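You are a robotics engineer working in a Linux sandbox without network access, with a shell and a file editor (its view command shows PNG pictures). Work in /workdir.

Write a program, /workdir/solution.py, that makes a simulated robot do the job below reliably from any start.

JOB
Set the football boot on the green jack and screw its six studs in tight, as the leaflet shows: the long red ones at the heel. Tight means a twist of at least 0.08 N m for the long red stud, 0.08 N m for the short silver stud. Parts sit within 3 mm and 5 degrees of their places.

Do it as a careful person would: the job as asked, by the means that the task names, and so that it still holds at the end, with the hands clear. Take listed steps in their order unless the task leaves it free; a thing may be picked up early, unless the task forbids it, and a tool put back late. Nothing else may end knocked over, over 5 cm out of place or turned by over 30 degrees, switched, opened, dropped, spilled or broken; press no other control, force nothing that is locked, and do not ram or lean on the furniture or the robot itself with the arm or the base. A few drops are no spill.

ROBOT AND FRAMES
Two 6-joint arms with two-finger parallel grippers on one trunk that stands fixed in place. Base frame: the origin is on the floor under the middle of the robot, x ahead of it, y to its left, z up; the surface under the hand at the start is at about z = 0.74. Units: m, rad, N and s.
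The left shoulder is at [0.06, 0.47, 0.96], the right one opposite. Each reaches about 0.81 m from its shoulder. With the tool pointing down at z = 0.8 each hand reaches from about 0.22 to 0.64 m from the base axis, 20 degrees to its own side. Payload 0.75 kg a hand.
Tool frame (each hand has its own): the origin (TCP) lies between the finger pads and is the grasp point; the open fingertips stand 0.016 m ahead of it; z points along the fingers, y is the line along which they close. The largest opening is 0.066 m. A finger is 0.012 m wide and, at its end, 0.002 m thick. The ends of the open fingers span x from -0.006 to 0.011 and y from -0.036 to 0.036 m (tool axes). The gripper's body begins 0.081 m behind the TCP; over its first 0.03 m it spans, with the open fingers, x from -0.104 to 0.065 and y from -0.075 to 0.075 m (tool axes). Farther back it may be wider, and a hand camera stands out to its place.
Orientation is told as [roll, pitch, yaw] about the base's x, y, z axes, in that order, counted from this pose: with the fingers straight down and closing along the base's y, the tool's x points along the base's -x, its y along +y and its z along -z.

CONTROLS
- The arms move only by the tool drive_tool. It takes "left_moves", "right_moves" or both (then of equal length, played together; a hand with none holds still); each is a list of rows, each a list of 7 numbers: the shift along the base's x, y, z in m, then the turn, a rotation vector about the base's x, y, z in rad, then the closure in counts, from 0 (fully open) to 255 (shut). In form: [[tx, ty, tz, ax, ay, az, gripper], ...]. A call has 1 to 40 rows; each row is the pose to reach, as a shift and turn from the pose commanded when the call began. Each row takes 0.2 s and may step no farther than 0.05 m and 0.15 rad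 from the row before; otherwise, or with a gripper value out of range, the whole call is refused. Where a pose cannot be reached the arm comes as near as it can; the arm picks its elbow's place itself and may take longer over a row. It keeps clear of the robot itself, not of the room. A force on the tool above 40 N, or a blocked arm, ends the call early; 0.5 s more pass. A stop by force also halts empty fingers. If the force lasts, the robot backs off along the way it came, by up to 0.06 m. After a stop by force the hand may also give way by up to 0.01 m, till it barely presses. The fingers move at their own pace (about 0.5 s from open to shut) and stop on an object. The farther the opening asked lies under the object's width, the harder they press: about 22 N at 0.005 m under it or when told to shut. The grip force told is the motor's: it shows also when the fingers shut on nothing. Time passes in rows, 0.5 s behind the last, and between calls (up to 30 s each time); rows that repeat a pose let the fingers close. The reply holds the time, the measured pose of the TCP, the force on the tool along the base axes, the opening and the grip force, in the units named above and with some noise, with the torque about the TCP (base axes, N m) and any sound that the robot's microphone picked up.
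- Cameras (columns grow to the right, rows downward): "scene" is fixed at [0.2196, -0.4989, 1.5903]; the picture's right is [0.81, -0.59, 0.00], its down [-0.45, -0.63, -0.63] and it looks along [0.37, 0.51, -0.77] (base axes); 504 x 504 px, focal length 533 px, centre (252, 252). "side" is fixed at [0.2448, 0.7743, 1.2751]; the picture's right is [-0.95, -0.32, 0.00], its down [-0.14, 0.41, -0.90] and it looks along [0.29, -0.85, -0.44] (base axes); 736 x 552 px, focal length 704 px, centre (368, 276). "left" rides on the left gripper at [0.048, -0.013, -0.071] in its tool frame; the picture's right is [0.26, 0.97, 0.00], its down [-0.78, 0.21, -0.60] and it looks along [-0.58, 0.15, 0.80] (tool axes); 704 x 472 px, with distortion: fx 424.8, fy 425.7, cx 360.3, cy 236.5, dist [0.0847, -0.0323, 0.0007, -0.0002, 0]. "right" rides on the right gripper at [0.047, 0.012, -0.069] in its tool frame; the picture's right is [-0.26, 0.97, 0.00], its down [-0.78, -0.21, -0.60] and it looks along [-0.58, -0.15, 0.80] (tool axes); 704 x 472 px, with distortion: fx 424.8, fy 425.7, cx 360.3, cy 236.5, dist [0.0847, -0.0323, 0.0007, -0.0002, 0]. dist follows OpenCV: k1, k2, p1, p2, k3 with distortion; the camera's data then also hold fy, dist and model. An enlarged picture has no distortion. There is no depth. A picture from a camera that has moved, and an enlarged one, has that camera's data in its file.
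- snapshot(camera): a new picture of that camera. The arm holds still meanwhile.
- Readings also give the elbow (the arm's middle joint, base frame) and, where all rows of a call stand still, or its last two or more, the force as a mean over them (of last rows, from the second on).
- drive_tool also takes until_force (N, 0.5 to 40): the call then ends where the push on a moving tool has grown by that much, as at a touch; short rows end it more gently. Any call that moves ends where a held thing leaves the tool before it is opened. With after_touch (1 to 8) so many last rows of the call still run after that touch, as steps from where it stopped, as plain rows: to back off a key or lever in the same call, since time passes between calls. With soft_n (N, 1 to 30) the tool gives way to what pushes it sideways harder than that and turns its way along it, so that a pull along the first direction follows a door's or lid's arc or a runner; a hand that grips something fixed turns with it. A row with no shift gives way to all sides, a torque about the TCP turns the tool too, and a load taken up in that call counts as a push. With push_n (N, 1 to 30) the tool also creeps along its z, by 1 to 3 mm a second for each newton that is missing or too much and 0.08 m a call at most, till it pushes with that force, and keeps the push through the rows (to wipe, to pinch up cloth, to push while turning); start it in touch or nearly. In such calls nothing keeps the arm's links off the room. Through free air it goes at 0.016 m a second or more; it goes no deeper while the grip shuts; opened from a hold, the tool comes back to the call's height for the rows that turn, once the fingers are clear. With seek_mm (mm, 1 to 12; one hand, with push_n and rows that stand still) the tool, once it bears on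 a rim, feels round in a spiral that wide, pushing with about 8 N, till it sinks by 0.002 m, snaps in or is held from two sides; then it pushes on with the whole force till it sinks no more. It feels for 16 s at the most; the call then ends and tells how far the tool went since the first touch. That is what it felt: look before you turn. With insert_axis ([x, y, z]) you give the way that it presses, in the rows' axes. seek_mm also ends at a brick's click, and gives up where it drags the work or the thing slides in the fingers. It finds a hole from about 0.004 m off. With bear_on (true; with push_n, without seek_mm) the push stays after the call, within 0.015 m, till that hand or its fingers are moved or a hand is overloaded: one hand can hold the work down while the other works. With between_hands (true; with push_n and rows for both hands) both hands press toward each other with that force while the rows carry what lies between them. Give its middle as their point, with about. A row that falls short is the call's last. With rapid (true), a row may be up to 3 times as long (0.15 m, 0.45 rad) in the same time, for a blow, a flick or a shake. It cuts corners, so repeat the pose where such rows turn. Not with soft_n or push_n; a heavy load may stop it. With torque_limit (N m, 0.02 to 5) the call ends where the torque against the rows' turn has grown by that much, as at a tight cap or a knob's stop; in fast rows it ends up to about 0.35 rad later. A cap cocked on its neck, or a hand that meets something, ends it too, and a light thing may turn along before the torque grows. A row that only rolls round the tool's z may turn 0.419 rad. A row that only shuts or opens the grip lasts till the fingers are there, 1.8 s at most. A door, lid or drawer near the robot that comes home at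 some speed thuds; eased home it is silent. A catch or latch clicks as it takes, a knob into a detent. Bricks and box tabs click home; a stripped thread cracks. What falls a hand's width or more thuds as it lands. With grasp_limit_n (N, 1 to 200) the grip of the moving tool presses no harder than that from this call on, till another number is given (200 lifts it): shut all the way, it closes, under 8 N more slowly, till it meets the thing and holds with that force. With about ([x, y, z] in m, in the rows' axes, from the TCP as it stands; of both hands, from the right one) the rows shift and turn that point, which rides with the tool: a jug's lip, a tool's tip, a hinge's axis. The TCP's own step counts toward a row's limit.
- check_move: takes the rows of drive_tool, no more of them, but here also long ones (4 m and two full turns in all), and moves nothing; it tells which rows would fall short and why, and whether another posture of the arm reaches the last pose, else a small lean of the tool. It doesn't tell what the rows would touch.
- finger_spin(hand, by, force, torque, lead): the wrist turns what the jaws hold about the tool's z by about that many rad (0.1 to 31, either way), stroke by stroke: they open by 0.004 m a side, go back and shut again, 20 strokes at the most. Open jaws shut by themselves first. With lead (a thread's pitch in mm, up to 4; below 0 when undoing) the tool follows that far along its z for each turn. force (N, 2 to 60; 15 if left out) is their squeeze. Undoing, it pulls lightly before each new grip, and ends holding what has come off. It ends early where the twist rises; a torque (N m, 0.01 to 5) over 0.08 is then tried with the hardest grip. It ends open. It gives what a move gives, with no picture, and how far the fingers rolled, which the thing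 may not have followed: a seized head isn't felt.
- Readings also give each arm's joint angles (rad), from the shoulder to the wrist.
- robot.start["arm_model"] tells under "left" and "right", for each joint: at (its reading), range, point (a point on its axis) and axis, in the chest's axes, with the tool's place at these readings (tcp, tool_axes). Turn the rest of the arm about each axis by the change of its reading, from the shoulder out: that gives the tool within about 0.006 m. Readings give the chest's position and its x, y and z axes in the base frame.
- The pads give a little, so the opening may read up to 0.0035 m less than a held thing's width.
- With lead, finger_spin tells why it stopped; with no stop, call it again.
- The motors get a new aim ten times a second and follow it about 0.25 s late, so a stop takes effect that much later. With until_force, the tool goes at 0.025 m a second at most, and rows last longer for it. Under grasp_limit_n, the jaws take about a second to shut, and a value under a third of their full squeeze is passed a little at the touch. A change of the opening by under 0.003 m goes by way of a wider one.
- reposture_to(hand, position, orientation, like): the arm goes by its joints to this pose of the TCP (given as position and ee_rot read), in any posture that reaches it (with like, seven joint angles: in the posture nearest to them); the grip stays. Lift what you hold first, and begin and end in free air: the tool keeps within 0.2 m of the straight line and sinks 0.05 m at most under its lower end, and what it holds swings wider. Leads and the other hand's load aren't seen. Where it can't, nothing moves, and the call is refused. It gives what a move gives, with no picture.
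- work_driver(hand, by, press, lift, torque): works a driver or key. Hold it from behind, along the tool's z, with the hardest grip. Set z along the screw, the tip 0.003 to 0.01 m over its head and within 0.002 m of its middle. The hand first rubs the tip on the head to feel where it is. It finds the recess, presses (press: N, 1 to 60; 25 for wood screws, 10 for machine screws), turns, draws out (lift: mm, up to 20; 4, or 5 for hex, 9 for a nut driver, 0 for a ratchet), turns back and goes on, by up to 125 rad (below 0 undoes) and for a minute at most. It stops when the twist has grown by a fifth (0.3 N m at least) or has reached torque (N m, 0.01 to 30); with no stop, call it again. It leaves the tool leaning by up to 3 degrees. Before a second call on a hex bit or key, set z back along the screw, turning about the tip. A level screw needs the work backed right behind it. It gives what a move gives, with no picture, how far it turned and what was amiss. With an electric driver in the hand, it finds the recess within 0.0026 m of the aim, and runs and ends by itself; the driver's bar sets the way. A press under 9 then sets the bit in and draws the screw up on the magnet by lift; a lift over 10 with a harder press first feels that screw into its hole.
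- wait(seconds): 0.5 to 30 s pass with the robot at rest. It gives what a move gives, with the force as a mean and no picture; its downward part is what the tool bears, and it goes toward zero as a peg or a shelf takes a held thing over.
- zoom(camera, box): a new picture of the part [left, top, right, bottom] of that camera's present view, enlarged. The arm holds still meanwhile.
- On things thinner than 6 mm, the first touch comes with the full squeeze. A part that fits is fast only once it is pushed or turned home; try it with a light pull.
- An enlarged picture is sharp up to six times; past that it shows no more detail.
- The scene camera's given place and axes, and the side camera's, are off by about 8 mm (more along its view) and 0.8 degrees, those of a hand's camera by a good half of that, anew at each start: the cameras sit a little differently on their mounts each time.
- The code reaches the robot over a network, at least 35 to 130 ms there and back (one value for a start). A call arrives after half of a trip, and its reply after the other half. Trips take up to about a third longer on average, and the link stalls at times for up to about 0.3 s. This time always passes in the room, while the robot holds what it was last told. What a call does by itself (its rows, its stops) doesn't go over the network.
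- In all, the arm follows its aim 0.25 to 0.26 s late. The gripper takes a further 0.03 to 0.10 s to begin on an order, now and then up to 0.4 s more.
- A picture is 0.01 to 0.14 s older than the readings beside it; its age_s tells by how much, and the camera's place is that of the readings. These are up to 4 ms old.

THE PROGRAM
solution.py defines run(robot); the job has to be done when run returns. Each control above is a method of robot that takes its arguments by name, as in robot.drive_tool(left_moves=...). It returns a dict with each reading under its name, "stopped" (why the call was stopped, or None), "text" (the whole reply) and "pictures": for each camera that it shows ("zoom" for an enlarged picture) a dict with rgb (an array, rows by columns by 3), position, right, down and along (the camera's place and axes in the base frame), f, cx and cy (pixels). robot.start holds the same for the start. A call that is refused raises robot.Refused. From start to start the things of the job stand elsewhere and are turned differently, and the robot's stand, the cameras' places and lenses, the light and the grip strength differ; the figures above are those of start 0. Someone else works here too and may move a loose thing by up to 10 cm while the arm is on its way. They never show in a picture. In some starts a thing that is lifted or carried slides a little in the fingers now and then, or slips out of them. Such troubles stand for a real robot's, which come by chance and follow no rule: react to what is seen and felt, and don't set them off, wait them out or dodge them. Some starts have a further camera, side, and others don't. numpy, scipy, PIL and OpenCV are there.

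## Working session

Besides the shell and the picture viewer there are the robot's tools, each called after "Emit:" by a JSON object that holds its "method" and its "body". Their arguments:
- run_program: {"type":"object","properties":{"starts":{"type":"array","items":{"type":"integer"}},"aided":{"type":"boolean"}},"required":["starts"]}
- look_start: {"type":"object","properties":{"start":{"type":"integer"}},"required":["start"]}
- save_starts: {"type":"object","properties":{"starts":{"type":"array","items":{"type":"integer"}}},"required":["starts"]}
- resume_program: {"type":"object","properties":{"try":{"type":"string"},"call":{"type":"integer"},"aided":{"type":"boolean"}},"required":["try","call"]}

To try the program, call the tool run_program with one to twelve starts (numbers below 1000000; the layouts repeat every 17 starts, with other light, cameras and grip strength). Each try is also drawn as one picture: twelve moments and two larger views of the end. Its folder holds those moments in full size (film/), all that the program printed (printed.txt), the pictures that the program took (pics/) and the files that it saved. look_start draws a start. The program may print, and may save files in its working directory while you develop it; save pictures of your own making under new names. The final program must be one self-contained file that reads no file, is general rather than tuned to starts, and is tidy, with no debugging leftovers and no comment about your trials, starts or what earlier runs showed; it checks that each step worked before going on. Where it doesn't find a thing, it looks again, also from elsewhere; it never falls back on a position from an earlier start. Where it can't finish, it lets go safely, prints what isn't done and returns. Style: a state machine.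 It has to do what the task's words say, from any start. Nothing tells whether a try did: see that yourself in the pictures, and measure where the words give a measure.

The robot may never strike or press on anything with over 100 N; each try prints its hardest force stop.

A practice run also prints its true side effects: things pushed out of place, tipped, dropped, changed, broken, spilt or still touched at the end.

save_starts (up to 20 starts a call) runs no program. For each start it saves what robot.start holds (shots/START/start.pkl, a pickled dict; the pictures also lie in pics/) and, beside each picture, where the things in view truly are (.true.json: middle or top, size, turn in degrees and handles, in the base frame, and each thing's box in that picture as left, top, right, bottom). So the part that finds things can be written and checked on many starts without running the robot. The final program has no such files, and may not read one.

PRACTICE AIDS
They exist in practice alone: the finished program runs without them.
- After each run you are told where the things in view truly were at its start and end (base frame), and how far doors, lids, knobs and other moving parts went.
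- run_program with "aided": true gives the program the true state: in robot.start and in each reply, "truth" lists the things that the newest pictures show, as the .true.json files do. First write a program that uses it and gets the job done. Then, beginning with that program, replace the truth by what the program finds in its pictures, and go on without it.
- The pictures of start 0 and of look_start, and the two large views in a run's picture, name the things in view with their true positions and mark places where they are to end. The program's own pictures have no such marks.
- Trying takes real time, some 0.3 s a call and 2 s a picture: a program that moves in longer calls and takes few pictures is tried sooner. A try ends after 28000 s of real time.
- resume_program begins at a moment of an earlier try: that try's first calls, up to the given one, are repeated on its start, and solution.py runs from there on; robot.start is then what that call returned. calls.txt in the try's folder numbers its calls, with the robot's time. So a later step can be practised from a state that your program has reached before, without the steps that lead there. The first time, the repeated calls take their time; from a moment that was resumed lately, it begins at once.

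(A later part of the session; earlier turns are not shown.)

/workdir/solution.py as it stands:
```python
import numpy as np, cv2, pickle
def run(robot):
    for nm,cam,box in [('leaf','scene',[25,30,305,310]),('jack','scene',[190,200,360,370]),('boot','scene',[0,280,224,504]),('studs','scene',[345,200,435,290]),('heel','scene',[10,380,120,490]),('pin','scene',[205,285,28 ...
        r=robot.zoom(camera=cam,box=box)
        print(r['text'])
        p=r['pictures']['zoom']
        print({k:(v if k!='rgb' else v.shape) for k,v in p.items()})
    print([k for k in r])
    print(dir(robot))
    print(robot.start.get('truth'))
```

Emit:
{"method": "run_program", "body": {"starts": [1], "aided": true}}

```text
start 1: the program ran to its end; ended at 1 s after 8 calls; force stops 0; side effects: none; picture: runs/003_start1/film.png
truly, at the start (base frame, m): football boot middle [0.615, 0.272, 0.816], turned 162.0 degrees; long red stud middle [0.462, -0.308, 0.767], turned -79.0 degrees; long red stud middle [0.491, -0.2, 0.767], turned -79.0 degrees; short silver stud middle [0.442, -0.21, 0.764], turned -79.0 degrees; short silver stud middle [0.452, -0.259, 0.764], turned -79.0 degrees; short silver stud middle [0.501, -0.249, 0.764], turned -79.0 degrees; short silver stud middle [0.511, -0.298, 0.764], turned -79.0 degrees; stud block middle [0.477, -0.254, 0.75], turned -79.0 degrees
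truly, at the end (base frame, m): football boot middle [0.615, 0.272, 0.816], turned 162.0 degrees; long red stud middle [0.462, -0.308, 0.767], turned -79.0 degrees; long red stud middle [0.491, -0.2, 0.767], turned -79.0 degrees; short silver stud middle [0.442, -0.21, 0.764], turned -79.0 degrees; short silver stud middle [0.452, -0.259, 0.764], turned -79.0 degrees; short silver stud middle [0.501, -0.249, 0.764], turned -79.0 degrees; short silver stud middle [0.511, -0.298, 0.764], turned -79.0 degrees; stud block middle [0.477, -0.254, 0.75], turned -79.0 degrees
 'down': array([-0.3441,  0.4762, -0.8092]), 'along': array([ 0.4739, -0.6559, -0.5875]), 'f': 4154.2, 'cx': 282.0, 'cy': -198.0, 'age_s': 0.07, 'rgb': (504, 504, 3)}
6.00 times; it has an f, cx and cy of its own
{'position': array([0.1287, 0.6591, 1.4438]), 'right': array([-0.8106, -0.5856,  0.    ]), 'down': array([-0.3441,  0.4762, -0.8092]), 'along': array([ 0.4739, -0.6559, -0.5875]), 'f': 4154.2, 'cx': -60.0, 'cy': 312.0, 'age_s': 0.073, 'rgb': (504, 504, 3)}
3.15 times; it has an f, cx and cy of its own
{'position': array([0.1287, 0.6591, 1.4438]), 'right': array([-0.8106, -0.5856,  0.    ]), 'down': array([-0.3441,  0.4762, -0.8092]), 'along': array([ 0.4739, -0.6559, -0.5875]), 'f': 2180.9, 'cx': 447.3, 'cy': 604.8, 'age_s': 0.066, 'rgb': (504, 504, 3)}
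['stopped', 'text', '3.15 times; it has an f, cx and cy of its own', 'truth', 'pictures']
['Refused', '__class__', '__delattr__', '__dict__', '__dir__', '__doc__', '__eq__', '__firstlineno__', '__format__', '__ge__', '__getattr__', '__getattribute__', '__getstate__', '__gt__', '__hash__', '__init__', '__init_subclass__', '__le__', '__lt__', '__module__', '__ne__', '__new__', '__reduce__', '__reduce_ex__', '__repr__', '__setattr__', '__sizeof__', '__static_attributes__', '__str__', '__subclasshook__', '__weakref__', '_answer', '_n', 'start']
[{'name': 'football boot', 'centre': [0.615, 0.272, 0.816], 'size': [0.079, 0.245, 0.108], 'yaw': 162.0, 'tilt': 0, 'foot_top_z': [0.762, 0.87]}, {'name': 'long red stud', 'centre': [0.462, -0.308, 0.767], 'size': [0.016, 0.018, 0.022], 'yaw': -79.0, 'tilt': 0, 'foot_top_z': [0.755, 0.778]}, {'name': 'long red stud', 'centre': [0.491, -0.2, 0.767], 'size': [0.016, 0.018, 0.022], 'yaw': -79.0, 'tilt': 0, 'foot_top_z': [0.755, 0.778]}, {'name': 'short silver stud', 'centre': [0.442, -0.21, 0.764], 'size': [0.016, 0.018, 0.017], 'yaw': -79.0, 'tilt': 0, 'foot_top_z': [0.755, 0.773]}, {'name': 'short silver stud', 'centre': [0.452, -0.259, 0.764], 'size': [0.016, 0.018, 0.017], 'yaw': -79.0, 'tilt': 0, 'foot_top_z': [0.755, 0.773]}, {'name': 'short silver stud', 'centre': [0.501, -0.249, 0.764], 'size': [0.016, 0.018, 0.017], 'yaw': -79.0, 'tilt': 0, 'foot_top_z': [0.755, 0.773]}, {'name': 'short silver stud', 'centre': [0.511, -0.298, 0.764], 'size': [0.016, 0.018, 0.017], 'yaw': -79.0, 'tilt': 0, 'foot_top_z': [0.755, 0.773]}, {'name': 'stud block', 'centre': [0.477, -0.254, 0.75], 'size': [0.15, 0.096, 0.02], 'yaw': -79.0, 'tilt': 0, 'foot_top_z': [0.74, 0.76]}]
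```

```bash
cd /workdir; ls -R runs/003_start1 | head -60; cat runs/003_start1/calls.txt; cat > tmp/mont.py <<'EOF'
import sys, cv2, numpy as np, os
out=sys.argv[1]; nc=int(sys.argv[2]); sc=float(sys.argv[3]); fs=sys.argv[4:]
ims=[cv2.imread(f) for f in fs]
ims=[cv2.resize(i,None,fx=sc,fy=sc,interpolation=cv2.INTER_AREA) if sc!=1 else i for i in ims]
H=max(i.shape[0] for i in ims); W=max(i.shape[1] for i in ims)
nr=(len(ims)+nc-1)//nc
M=np.zeros((nr*H,nc*W,3),np.uint8)
for k,(i,f) in enumerate(zip(ims,fs)):
    y,x=(k//nc)*H,(k%nc)*W
    M[y:y+i.shape[0],x:x+i.shape[1]]=i
    parts=f.split('/')
    cv2.putText(M,(parts[1]+' ' if len(parts)>2 else '')+os.path.basename(f)[:-4],(x+4,y+14),0,0.45,(0,255,255),1)
cv2.imwrite(out,M)
EOF
python3 tmp/mont.py tmp/a.png 3 1 runs/003_start1/pics/00[1-8]*.png
```

```text
runs/003_start1:
calls.txt
film
film.png
pics
printed.txt
solution.py

runs/003_start1/film:
00_0s.png
01_0s.png
02_0s.png
03_0s.png
04_0s.png
05_0s.png
06_1s.png
07_1s.png
08_1s.png
09_1s.png
10_1s.png
11_1s.png

runs/003_start1/pics:
000_left.json
000_left.png
000_right.json
000_right.png
000_scene.json
000_scene.png
000_side.json
000_side.png
001_zoom.json
001_zoom.png
002_zoom.json
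002_zoom.png
003_zoom.json
003_zoom.png
004_zoom.json
004_zoom.png
005_zoom.json
005_zoom.png
006_zoom.json
006_zoom.png
007_zoom.json
007_zoom.png
008_zoom.json
008_zoom.png
1 0.1 s zoom
2 0.2 s zoom
3 0.2 s zoom
4 0.3 s zoom
5 0.4 s zoom
6 0.4 s zoom
7 0.5 s zoom
8 0.6 s zoom
```

View /workdir/tmp/a.png

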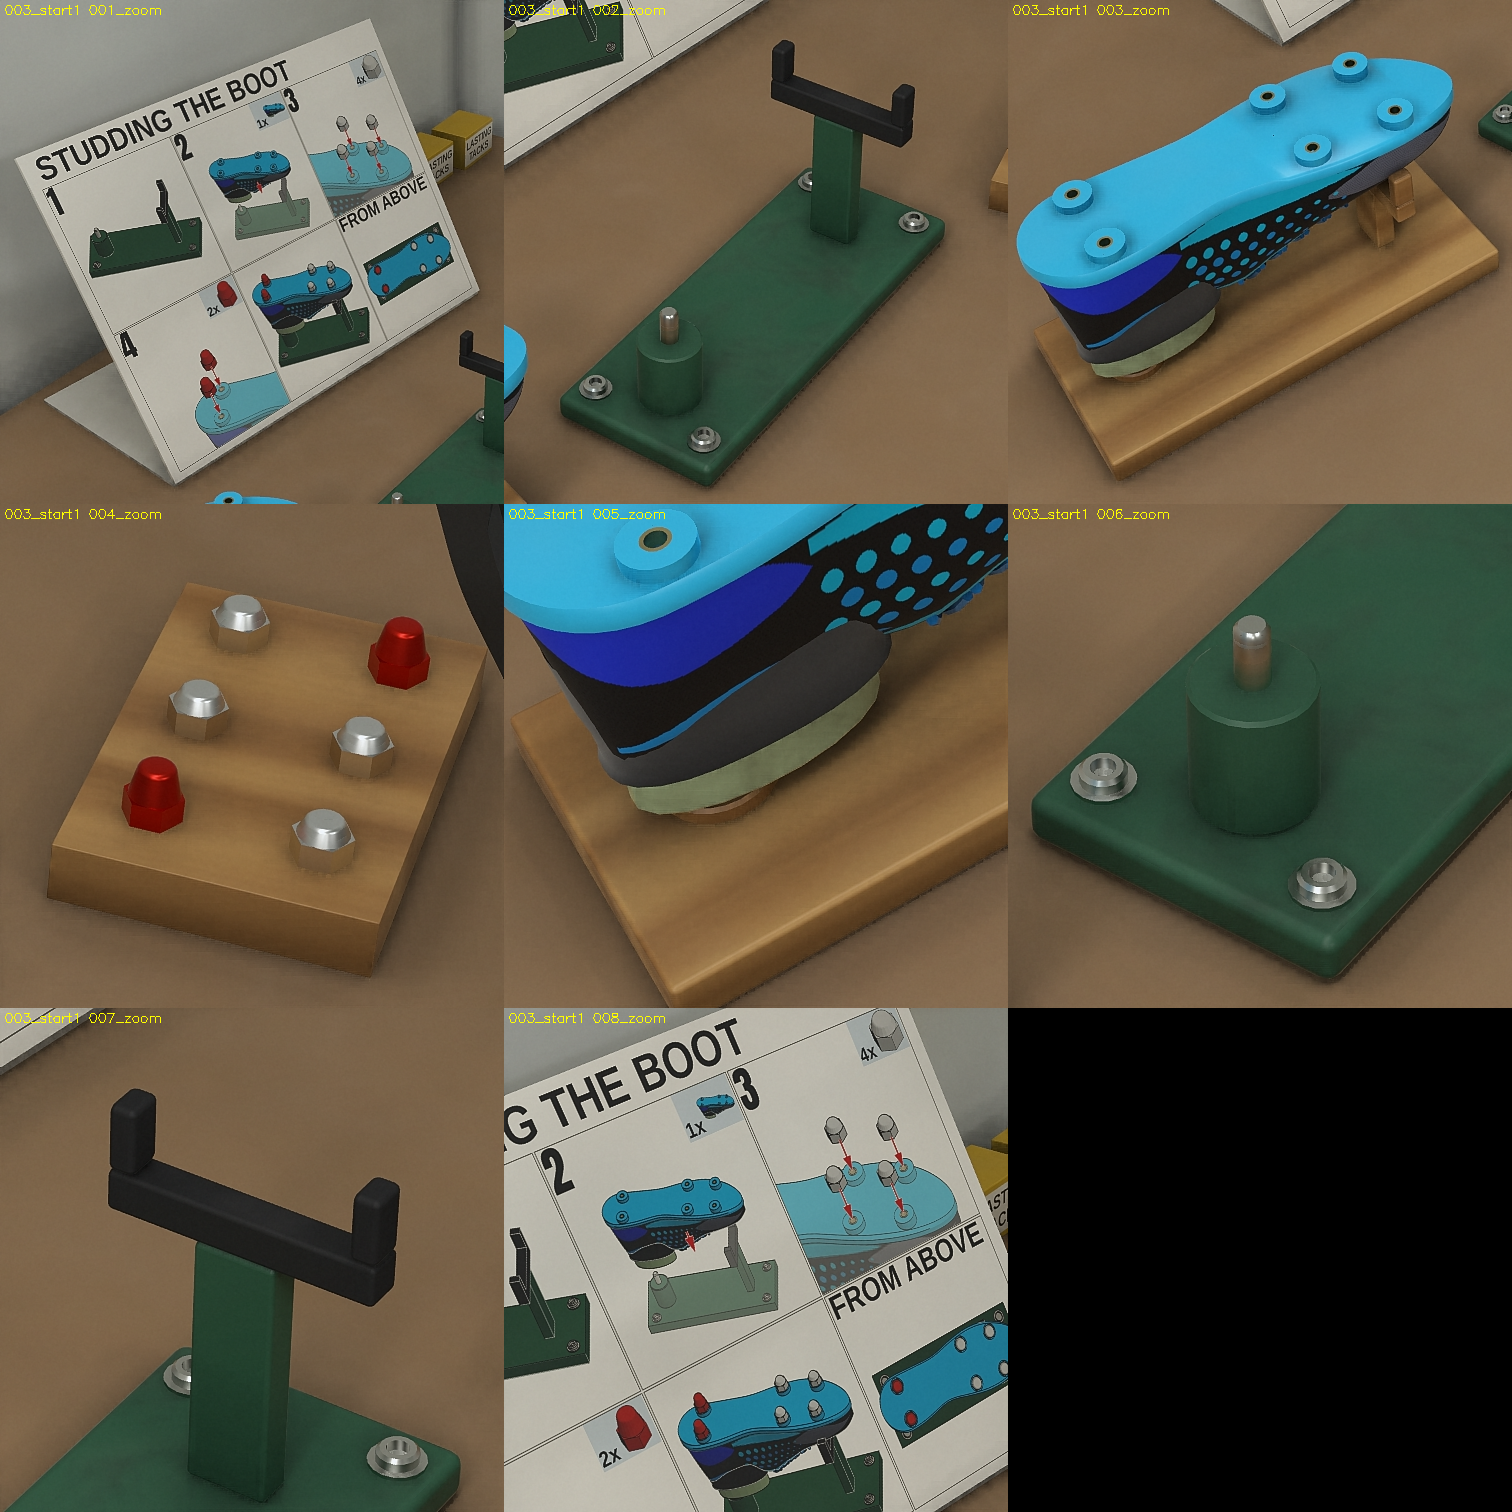

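View /workdir/runs/003_start1/film.png

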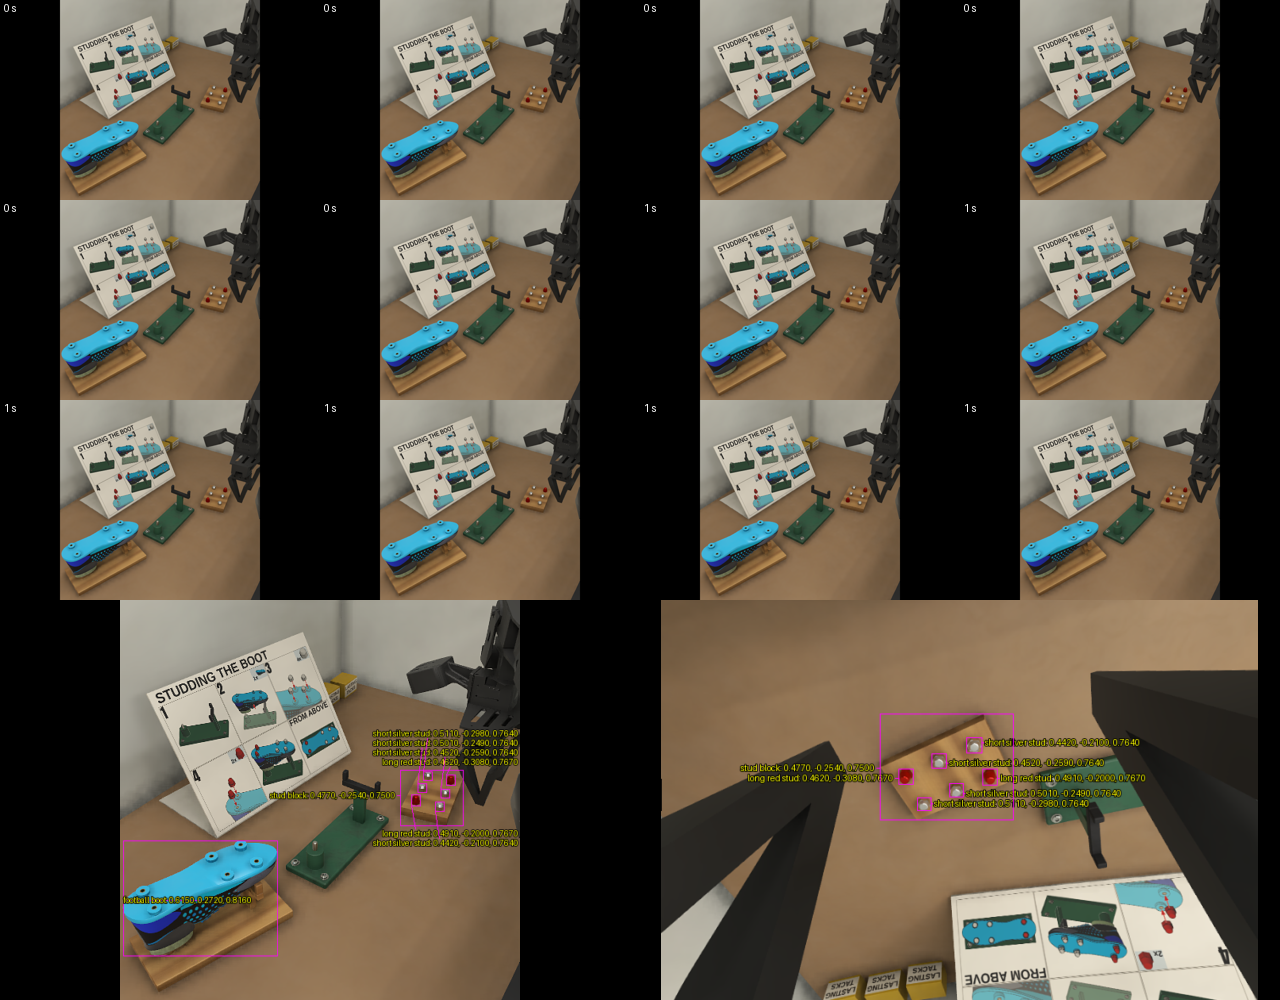

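```bash
cd /workdir; python3 tmp/mont.py tmp/a.png 4 0.5 $(for i in $(seq 0 15); do echo shots/$i/pics/000_left.png; done); python3 tmp/mont.py tmp/b.png 4 0.5 $(for i in $(seq 0 15); do echo shots/$i/pics/000_side.png; done); for i in 0 1 2 3 4 5; do cat shots/$i/pics/000_left.json; echo; done
```

```text
{"position": [0.2958, 0.063, 1.0741], "right": [-0.2503, 0.968, 0.0143], "down": [0.7824, 0.1936, 0.592], "along": [0.5703, 0.1594, -0.8058], "f": 424.8, "cx": 360.3, "cy": 236.5, "fy": 425.7, "dist": [0.0847, -0.0323, 0.0007, -0.0002, 0], "model": "radial", "age_s": 0.051}
{"position": [0.2284, 0.0692, 1.1344], "right": [-0.2514, 0.9678, 0.0172], "down": [0.7833, 0.1929, 0.591], "along": [0.5686, 0.162, -0.8065], "f": 424.8, "cx": 360.3, "cy": 236.5, "fy": 425.7, "dist": [0.0847, -0.0323, 0.0007, -0.0002, 0], "model": "radial", "age_s": 0.051}
{"position": [0.3036, 0.0206, 1.0734], "right": [-0.2501, 0.9681, 0.017], "down": [0.782, 0.1916, 0.5931], "along": [0.571, 0.1615, -0.8049], "f": 424.8, "cx": 360.3, "cy": 236.5, "fy": 425.7, "dist": [0.0847, -0.0323, 0.0007, -0.0002, 0], "model": "radial", "age_s": 0.035}
{"position": [0.3012, 0.0269, 1.0738], "right": [-0.2509, 0.9679, 0.0173], "down": [0.7841, 0.1928, 0.5899], "along": [0.5677, 0.1615, -0.8073], "f": 424.8, "cx": 360.3, "cy": 236.5, "fy": 425.7, "dist": [0.0847, -0.0323, 0.0007, -0.0002, 0], "model": "radial", "age_s": 0.041}
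{"position": [0.3027, 0.0096, 1.0729], "right": [-0.2504, 0.968, 0.0163], "down": [0.7846, 0.193, 0.5891], "along": [0.5671, 0.1603, -0.8079], "f": 424.8, "cx": 360.3, "cy": 236.5, "fy": 425.7, "dist": [0.0847, -0.0323, 0.0007, -0.0002, 0], "model": "radial", "age_s": 0.022}
{"position": [0.2879, 0.0946, 1.12], "right": [-0.252, 0.9677, 0.014], "down": [0.7822, 0.1952, 0.5917], "along": [0.5697, 0.1601, -0.8061], "f": 424.8, "cx": 360.3, "cy": 236.5, "fy": 425.7, "dist": [0.0847, -0.0323, 0.0007, -0.0002, 0], "model": "radial", "age_s": 0.045}
```

View /workdir/tmp/a.png

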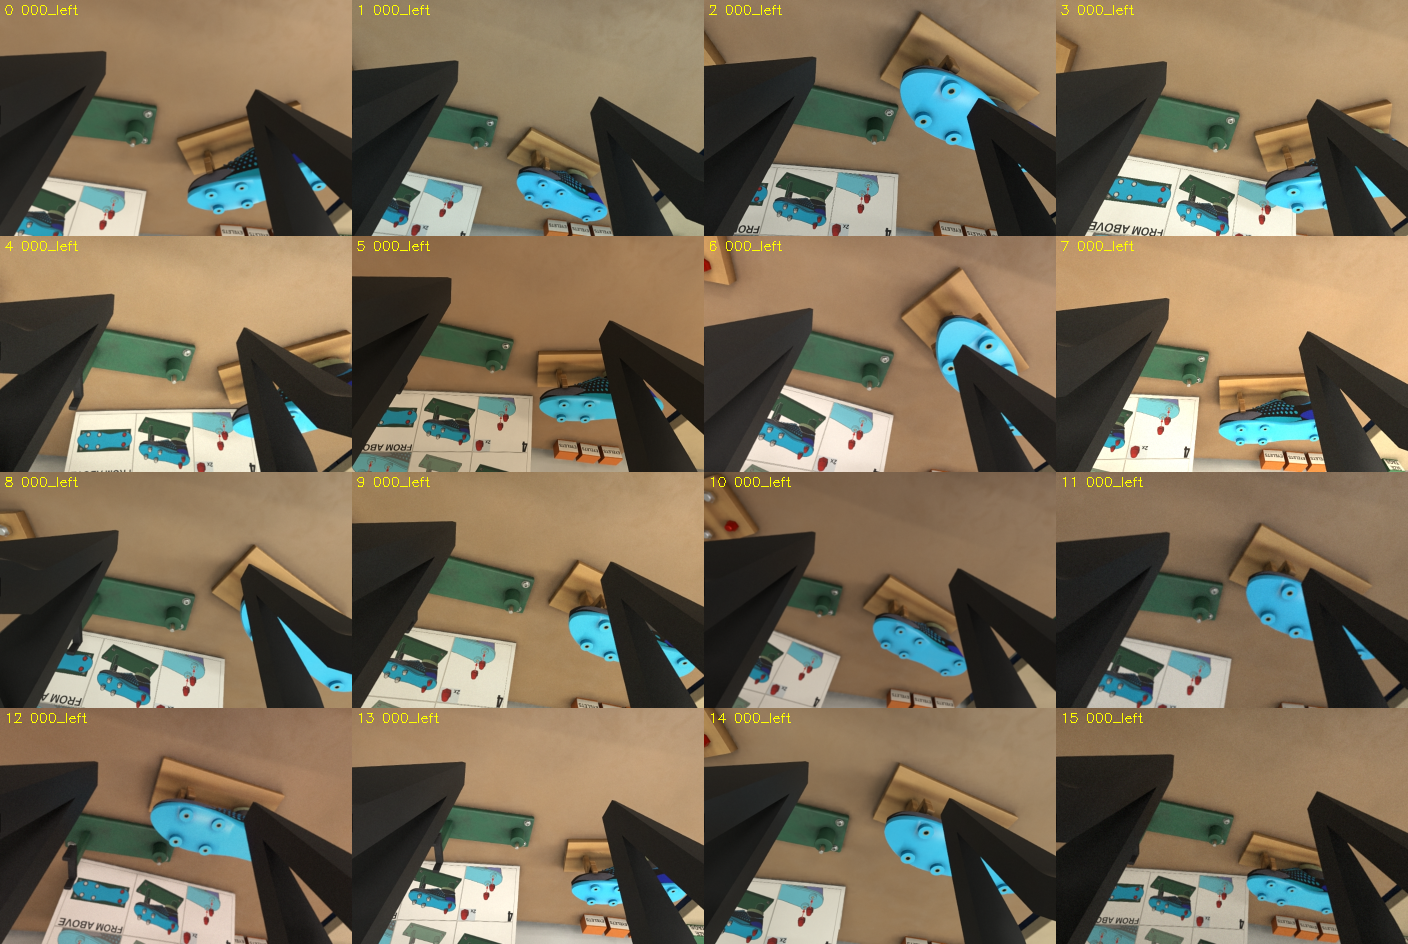

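```bash
cd /workdir; mkdir -p dev; cat > dev/base.py <<'EOF'
import numpy as np, cv2, pickle
from scipy.spatial.transform import Rotation as Rot
R0=np.diag([-1.,1,-1])
class Rec:
    def __init__(s,robot):
        s.r=robot; s.log=[('start',{},s.strip(robot.start))]; s.last=robot.start; s.Refused=robot.Refused; s.start=robot.start
    def strip(s,r):
        r=dict(r); r['pictures']={c:{k:v for k,v in p.items() if k!='rgb'} for c,p in r.get('pictures',{}).items()}; return r
    def __getattr__(s,n):
        def f(**k):
            r=getattr(s.r,n)(**k); s.log.append((n,k,s.strip(r)))
            if 'left_position' in r: s.last=r
            return r
        return f
    def save(s): pickle.dump(s.log,open('log.pkl','wb'))
def pose(r,h): return np.array(r[h+'_position']), Rot.from_euler('xyz',r[h+'_ee_rot']).as_matrix()@R0
def ori(roll=0,pitch=0,yaw=0): return Rot.from_euler('xyz',[roll,pitch,yaw],degrees=True).as_matrix()@R0
def rel(rb,h,d,w=(0,0,0),g=0,v=0.03,hold=1,**k):
    d=np.array(d,float); w=np.array(w,float)
    n=max(1,int(np.ceil(max(np.linalg.norm(d)/v,np.linalg.norm(w)/0.12))))
    rows=[[*(d*(i+1)/n),*(w*(i+1)/n),g] for i in range(n)]
    rows+= [rows[-1]]*hold
    return rb.drive_tool(**{h+'_moves':[[float(x) for x in r] for r in rows]},**k)
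def go(rb,h,p,R,g=0,**k):
    p0,Rc=pose(rb.last,h)
    return rel(rb,h,np.array(p)-p0,Rot.from_matrix(R@Rc.T).as_rotvec(),g,**k)
def show(r,h,tag=''):
    print(tag,r['time'],r[h+'_position'],r[h+'_ee_rot'],'F',r[h+'_ft_force'],'M',r[h+'_moment'],r[h+'_finger_gap'],r[h+'_grasp_force'],r[h+'_joint angles'],r['stopped'])
EOF
cat dev/base.py > solution.py; cat >> solution.py <<'EOF'
def run(robot):
    rb=Rec(robot)
    try:
        T={t['name']:t for t in robot.start['truth']}
        b=np.array(T['football boot']['centre']); s=np.array(T['stud block']['centre'])
        r=rel(rb,'left',[0,0,0]); print(r['text']); print(list(r), list(r['pictures']))
        for g in (128,190,255,0):
            r=rb.drive_tool(left_moves=[[0,0,0,0,0,0,g]]*2,right_moves=[[0,0,0,0,0,0,g]]*2); show(r,'left')
            r=rb.snapshot(camera='left'); r=rb.snapshot(camera='right')
        print(r['text'],list(r))
        for d,o in [([-0.12,-0.03,1.0],(0,0,0)),([-0.06,0,1.02],(0,25,0)),([0.0,0.08,0.98],(0,0,-60)),([-0.0,0.0,1.02],(0,30,-60)),([0,0,0.92],(0,0,-57)),([-0.05,-0.08,0.98],(0,0,60))]:
            p=[b[0]+d[0],b[1]+d[1],d[2]]
            r=go(rb,'left',p,ori(*o)); print(np.round(p,4),np.round(np.radians(o),3)); show(r,'left'); rb.snapshot(camera='left')
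        for p,o in [([0.42,-0.02,0.93],(0,0,0)),([0.5,0.0,0.95],(0,25,0)),([0.5,0.15,0.97],(0,0,-80)),([0.5,0.05,0.95],(0,20,-90)),([0.35,0.3,1.05],(0,0,0))]:
            r=go(rb,'left',p,ori(*o)); print(np.round(p,4),np.round(np.radians(o),3)); show(r,'left'); rb.snapshot(camera='left')
        rb.snapshot(camera='scene'); rb.snapshot(camera='side')
        for p,o in [([0.42,-0.02,0.93],(0,0,0)),([0.5,-0.2,0.95],(0,0,80)),([0.45,-0.15,1.0],(0,15,20)),([s[0]-0.08,s[1],0.9],(0,0,0)),([s[0]-0.03,s[1],0.82],(0,0,0)),([s[0]-0.02,s[1]-0.02,0.82],(0,0,60)),([s[0]-0.02,s[1]+0.02,0.85],(0,25,-30))]:
            r=go(rb,'right',p,ori(*o)); print(np.round(p,4),np.round(np.radians(o),3)); show(r,'right'); rb.snapshot(camera='right')
        r=go(rb,'right',[0.5,-0.1,0.95],ori(0,0,45)); show(r,'right')
        for ax in range(3):
            for sg in (1,-1):
                for i in range(8):
                    d=np.zeros(3); d[ax]=0.001*sg
                    r=rel(rb,'right',d); show(r,'right',f'{ax} {sg}')
    finally:
        rb.save()
EOF
```

```text
(no output)
```

Emit:
{"method": "run_program", "body": {"starts": [0], "aided": true}}

```text
start 0: the program ran to its end; ended at 107 s after 100 calls; force stops 5, the hardest at 40 N; side effects: none; picture: runs/004_start0/film.png
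truly, at the start (base frame, m): football boot middle [0.568, 0.277, 0.816], turned -147.0 degrees; long red stud middle [0.53, -0.338, 0.767], turned -119.0 degrees; long red stud middle [0.622, -0.274, 0.767], turned -119.0 degrees; short silver stud middle [0.579, -0.25, 0.764], turned -119.0 degrees; short silver stud middle [0.554, -0.294, 0.764], turned -119.0 degrees; short silver stud middle [0.598, -0.318, 0.764], turned -119.0 degrees; short silver stud middle [0.574, -0.362, 0.764], turned -119.0 degrees; stud block middle [0.576, -0.306, 0.75], turned -119.0 degrees; carrying board middle [0.568, 0.277, 0.787], turned -147.0 degrees
truly, at the end (base frame, m): football boot middle [0.568, 0.277, 0.816], turned -147.0 degrees; long red stud middle [0.53, -0.338, 0.767], turned -119.0 degrees; long red stud middle [0.622, -0.274, 0.767], turned -119.0 degrees; short silver stud middle [0.579, -0.25, 0.764], turned -119.0 degrees; short silver stud middle [0.554, -0.294, 0.764], turned -119.0 degrees; short silver stud middle [0.598, -0.318, 0.764], turned -119.0 degrees; short silver stud middle [0.574, -0.362, 0.764], turned -119.0 degrees; stud block middle [0.576, -0.306, 0.75], turned -119.0 degrees; leaflet middle [0.839, -0.111, 0.873], turned -97.0 degrees; carrying board middle [0.568, 0.277, 0.787], turned -147.0 degrees
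0.07, 0.19, -0.01] 0.066 0.0 [0.663, 0.981, 0.0, 0.539, 0.04, 1.855, 0.009] None
2 1 92.3 [0.4773, -0.1339, 0.8991] [0.038, 0.233, 0.665] F [6.9, 5.2, -1.9] M [0.11, -0.06, 0.0] 0.066 0.1 [0.663, 0.979, 0.0, 0.541, 0.04, 1.855, 0.009] None
2 1 93.4 [0.477, -0.1342, 0.9001] [0.038, 0.234, 0.665] F [0.4, 0.1, -3.5] M [0.18, -0.11, -0.05] 0.066 0.0 [0.663, 0.977, 0.0, 0.543, 0.04, 1.857, 0.009] None
2 1 94.4 [0.4779, -0.1336, 0.9057] [0.039, 0.223, 0.665] F [-3.7, -2.3, -2.8] M [0.14, -0.12, 0.01] 0.066 0.0 [0.663, 0.972, 0.0, 0.529, 0.04, 1.864, 0.009] None
2 1 95.4 [0.4784, -0.1332, 0.9113] [0.039, 0.216, 0.667] F [-6.5, -5.7, -2.7] M [0.14, -0.17, -0.01] 0.066 0.1 [0.663, 0.969, 0.0, 0.517, 0.04, 1.873, 0.009] None
2 1 96.4 [0.4784, -0.1332, 0.9115] [0.039, 0.216, 0.667] F [-6.1, -4.7, -1.6] M [0.12, -0.12, 0.01] 0.066 0.1 [0.663, 0.969, 0.0, 0.517, 0.04, 1.873, 0.009] None
2 1 97.5 [0.478, -0.1336, 0.9118] [0.039, 0.218, 0.667] F [-7.2, -5.4, -2.2] M [0.09, -0.16, 0.0] 0.066 0.0 [0.663, 0.969, 0.0, 0.517, 0.04, 1.876, 0.009] None
2 1 98.5 [0.4791, -0.1328, 0.9177] [0.038, 0.208, 0.667] F [-1.6, -1.9, -1.1] M [-0.01, 0.0, 0.0] 0.066 0.1 [0.663, 0.967, 0.0, 0.501, 0.04, 1.883, 0.009] None
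2 -1 99.5 [0.4789, -0.133, 0.9161] [0.038, 0.21, 0.667] F [5.5, 4.7, 3.1] M [-0.09, 0.13, -0.02] 0.066 0.1 [0.663, 0.969, 0.0, 0.501, 0.04, 1.883, 0.009] None
2 -1 100.5 [0.4781, -0.1338, 0.9097] [0.038, 0.22, 0.665] F [-5.7, -3.6, -2.1] M [0.11, -0.17, -0.04] 0.066 0.0 [0.663, 0.97, 0.0, 0.522, 0.04, 1.871, 0.009] None
2 -1 101.6 [0.4789, -0.1335, 0.9129] [0.038, 0.213, 0.665] F [-8.8, -6.5, -2.4] M [0.11, -0.12, 0.03] 0.066 0.1 [0.663, 0.967, 0.0, 0.513, 0.04, 1.874, 0.009] None
2 -1 102.6 [0.4789, -0.1332, 0.9116] [0.038, 0.215, 0.665] F [8.4, 6.1, 1.9] M [-0.06, 0.15, -0.02] 0.066 0.0 [0.663, 0.97, 0.0, 0.511, 0.04, 1.874, 0.009] None
2 -1 103.6 [0.479, -0.1332, 0.9115] [0.038, 0.215, 0.665] F [6.8, 5.7, 1.9] M [-0.06, 0.16, -0.05] 0.066 0.0 [0.663, 0.97, 0.0, 0.511, 0.04, 1.874, 0.009] None
2 -1 104.6 [0.4791, -0.1333, 0.9095] [0.038, 0.217, 0.665] F [7.9, 6.7, 1.5] M [-0.09, 0.15, 0.0] 0.066 0.1 [0.663, 0.972, 0.0, 0.517, 0.04, 1.869, 0.009] None
2 -1 105.6 [0.4775, -0.1344, 0.8985] [0.038, 0.232, 0.665] F [15.2, 12.6, 0.1] M [-0.09, 0.17, 0.0] 0.066 0.2 [0.663, 0.979, 0.0, 0.543, 0.04, 1.854, 0.009] None
2 -1 106.7 [0.4781, -0.1341, 0.9019] [0.038, 0.227, 0.667] F [-1.6, 0.2, -2.3] M [0.04, -0.01, -0.01] 0.066 0.0 [0.661, 0.974, 0.0, 0.539, 0.04, 1.855, 0.007] None
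```

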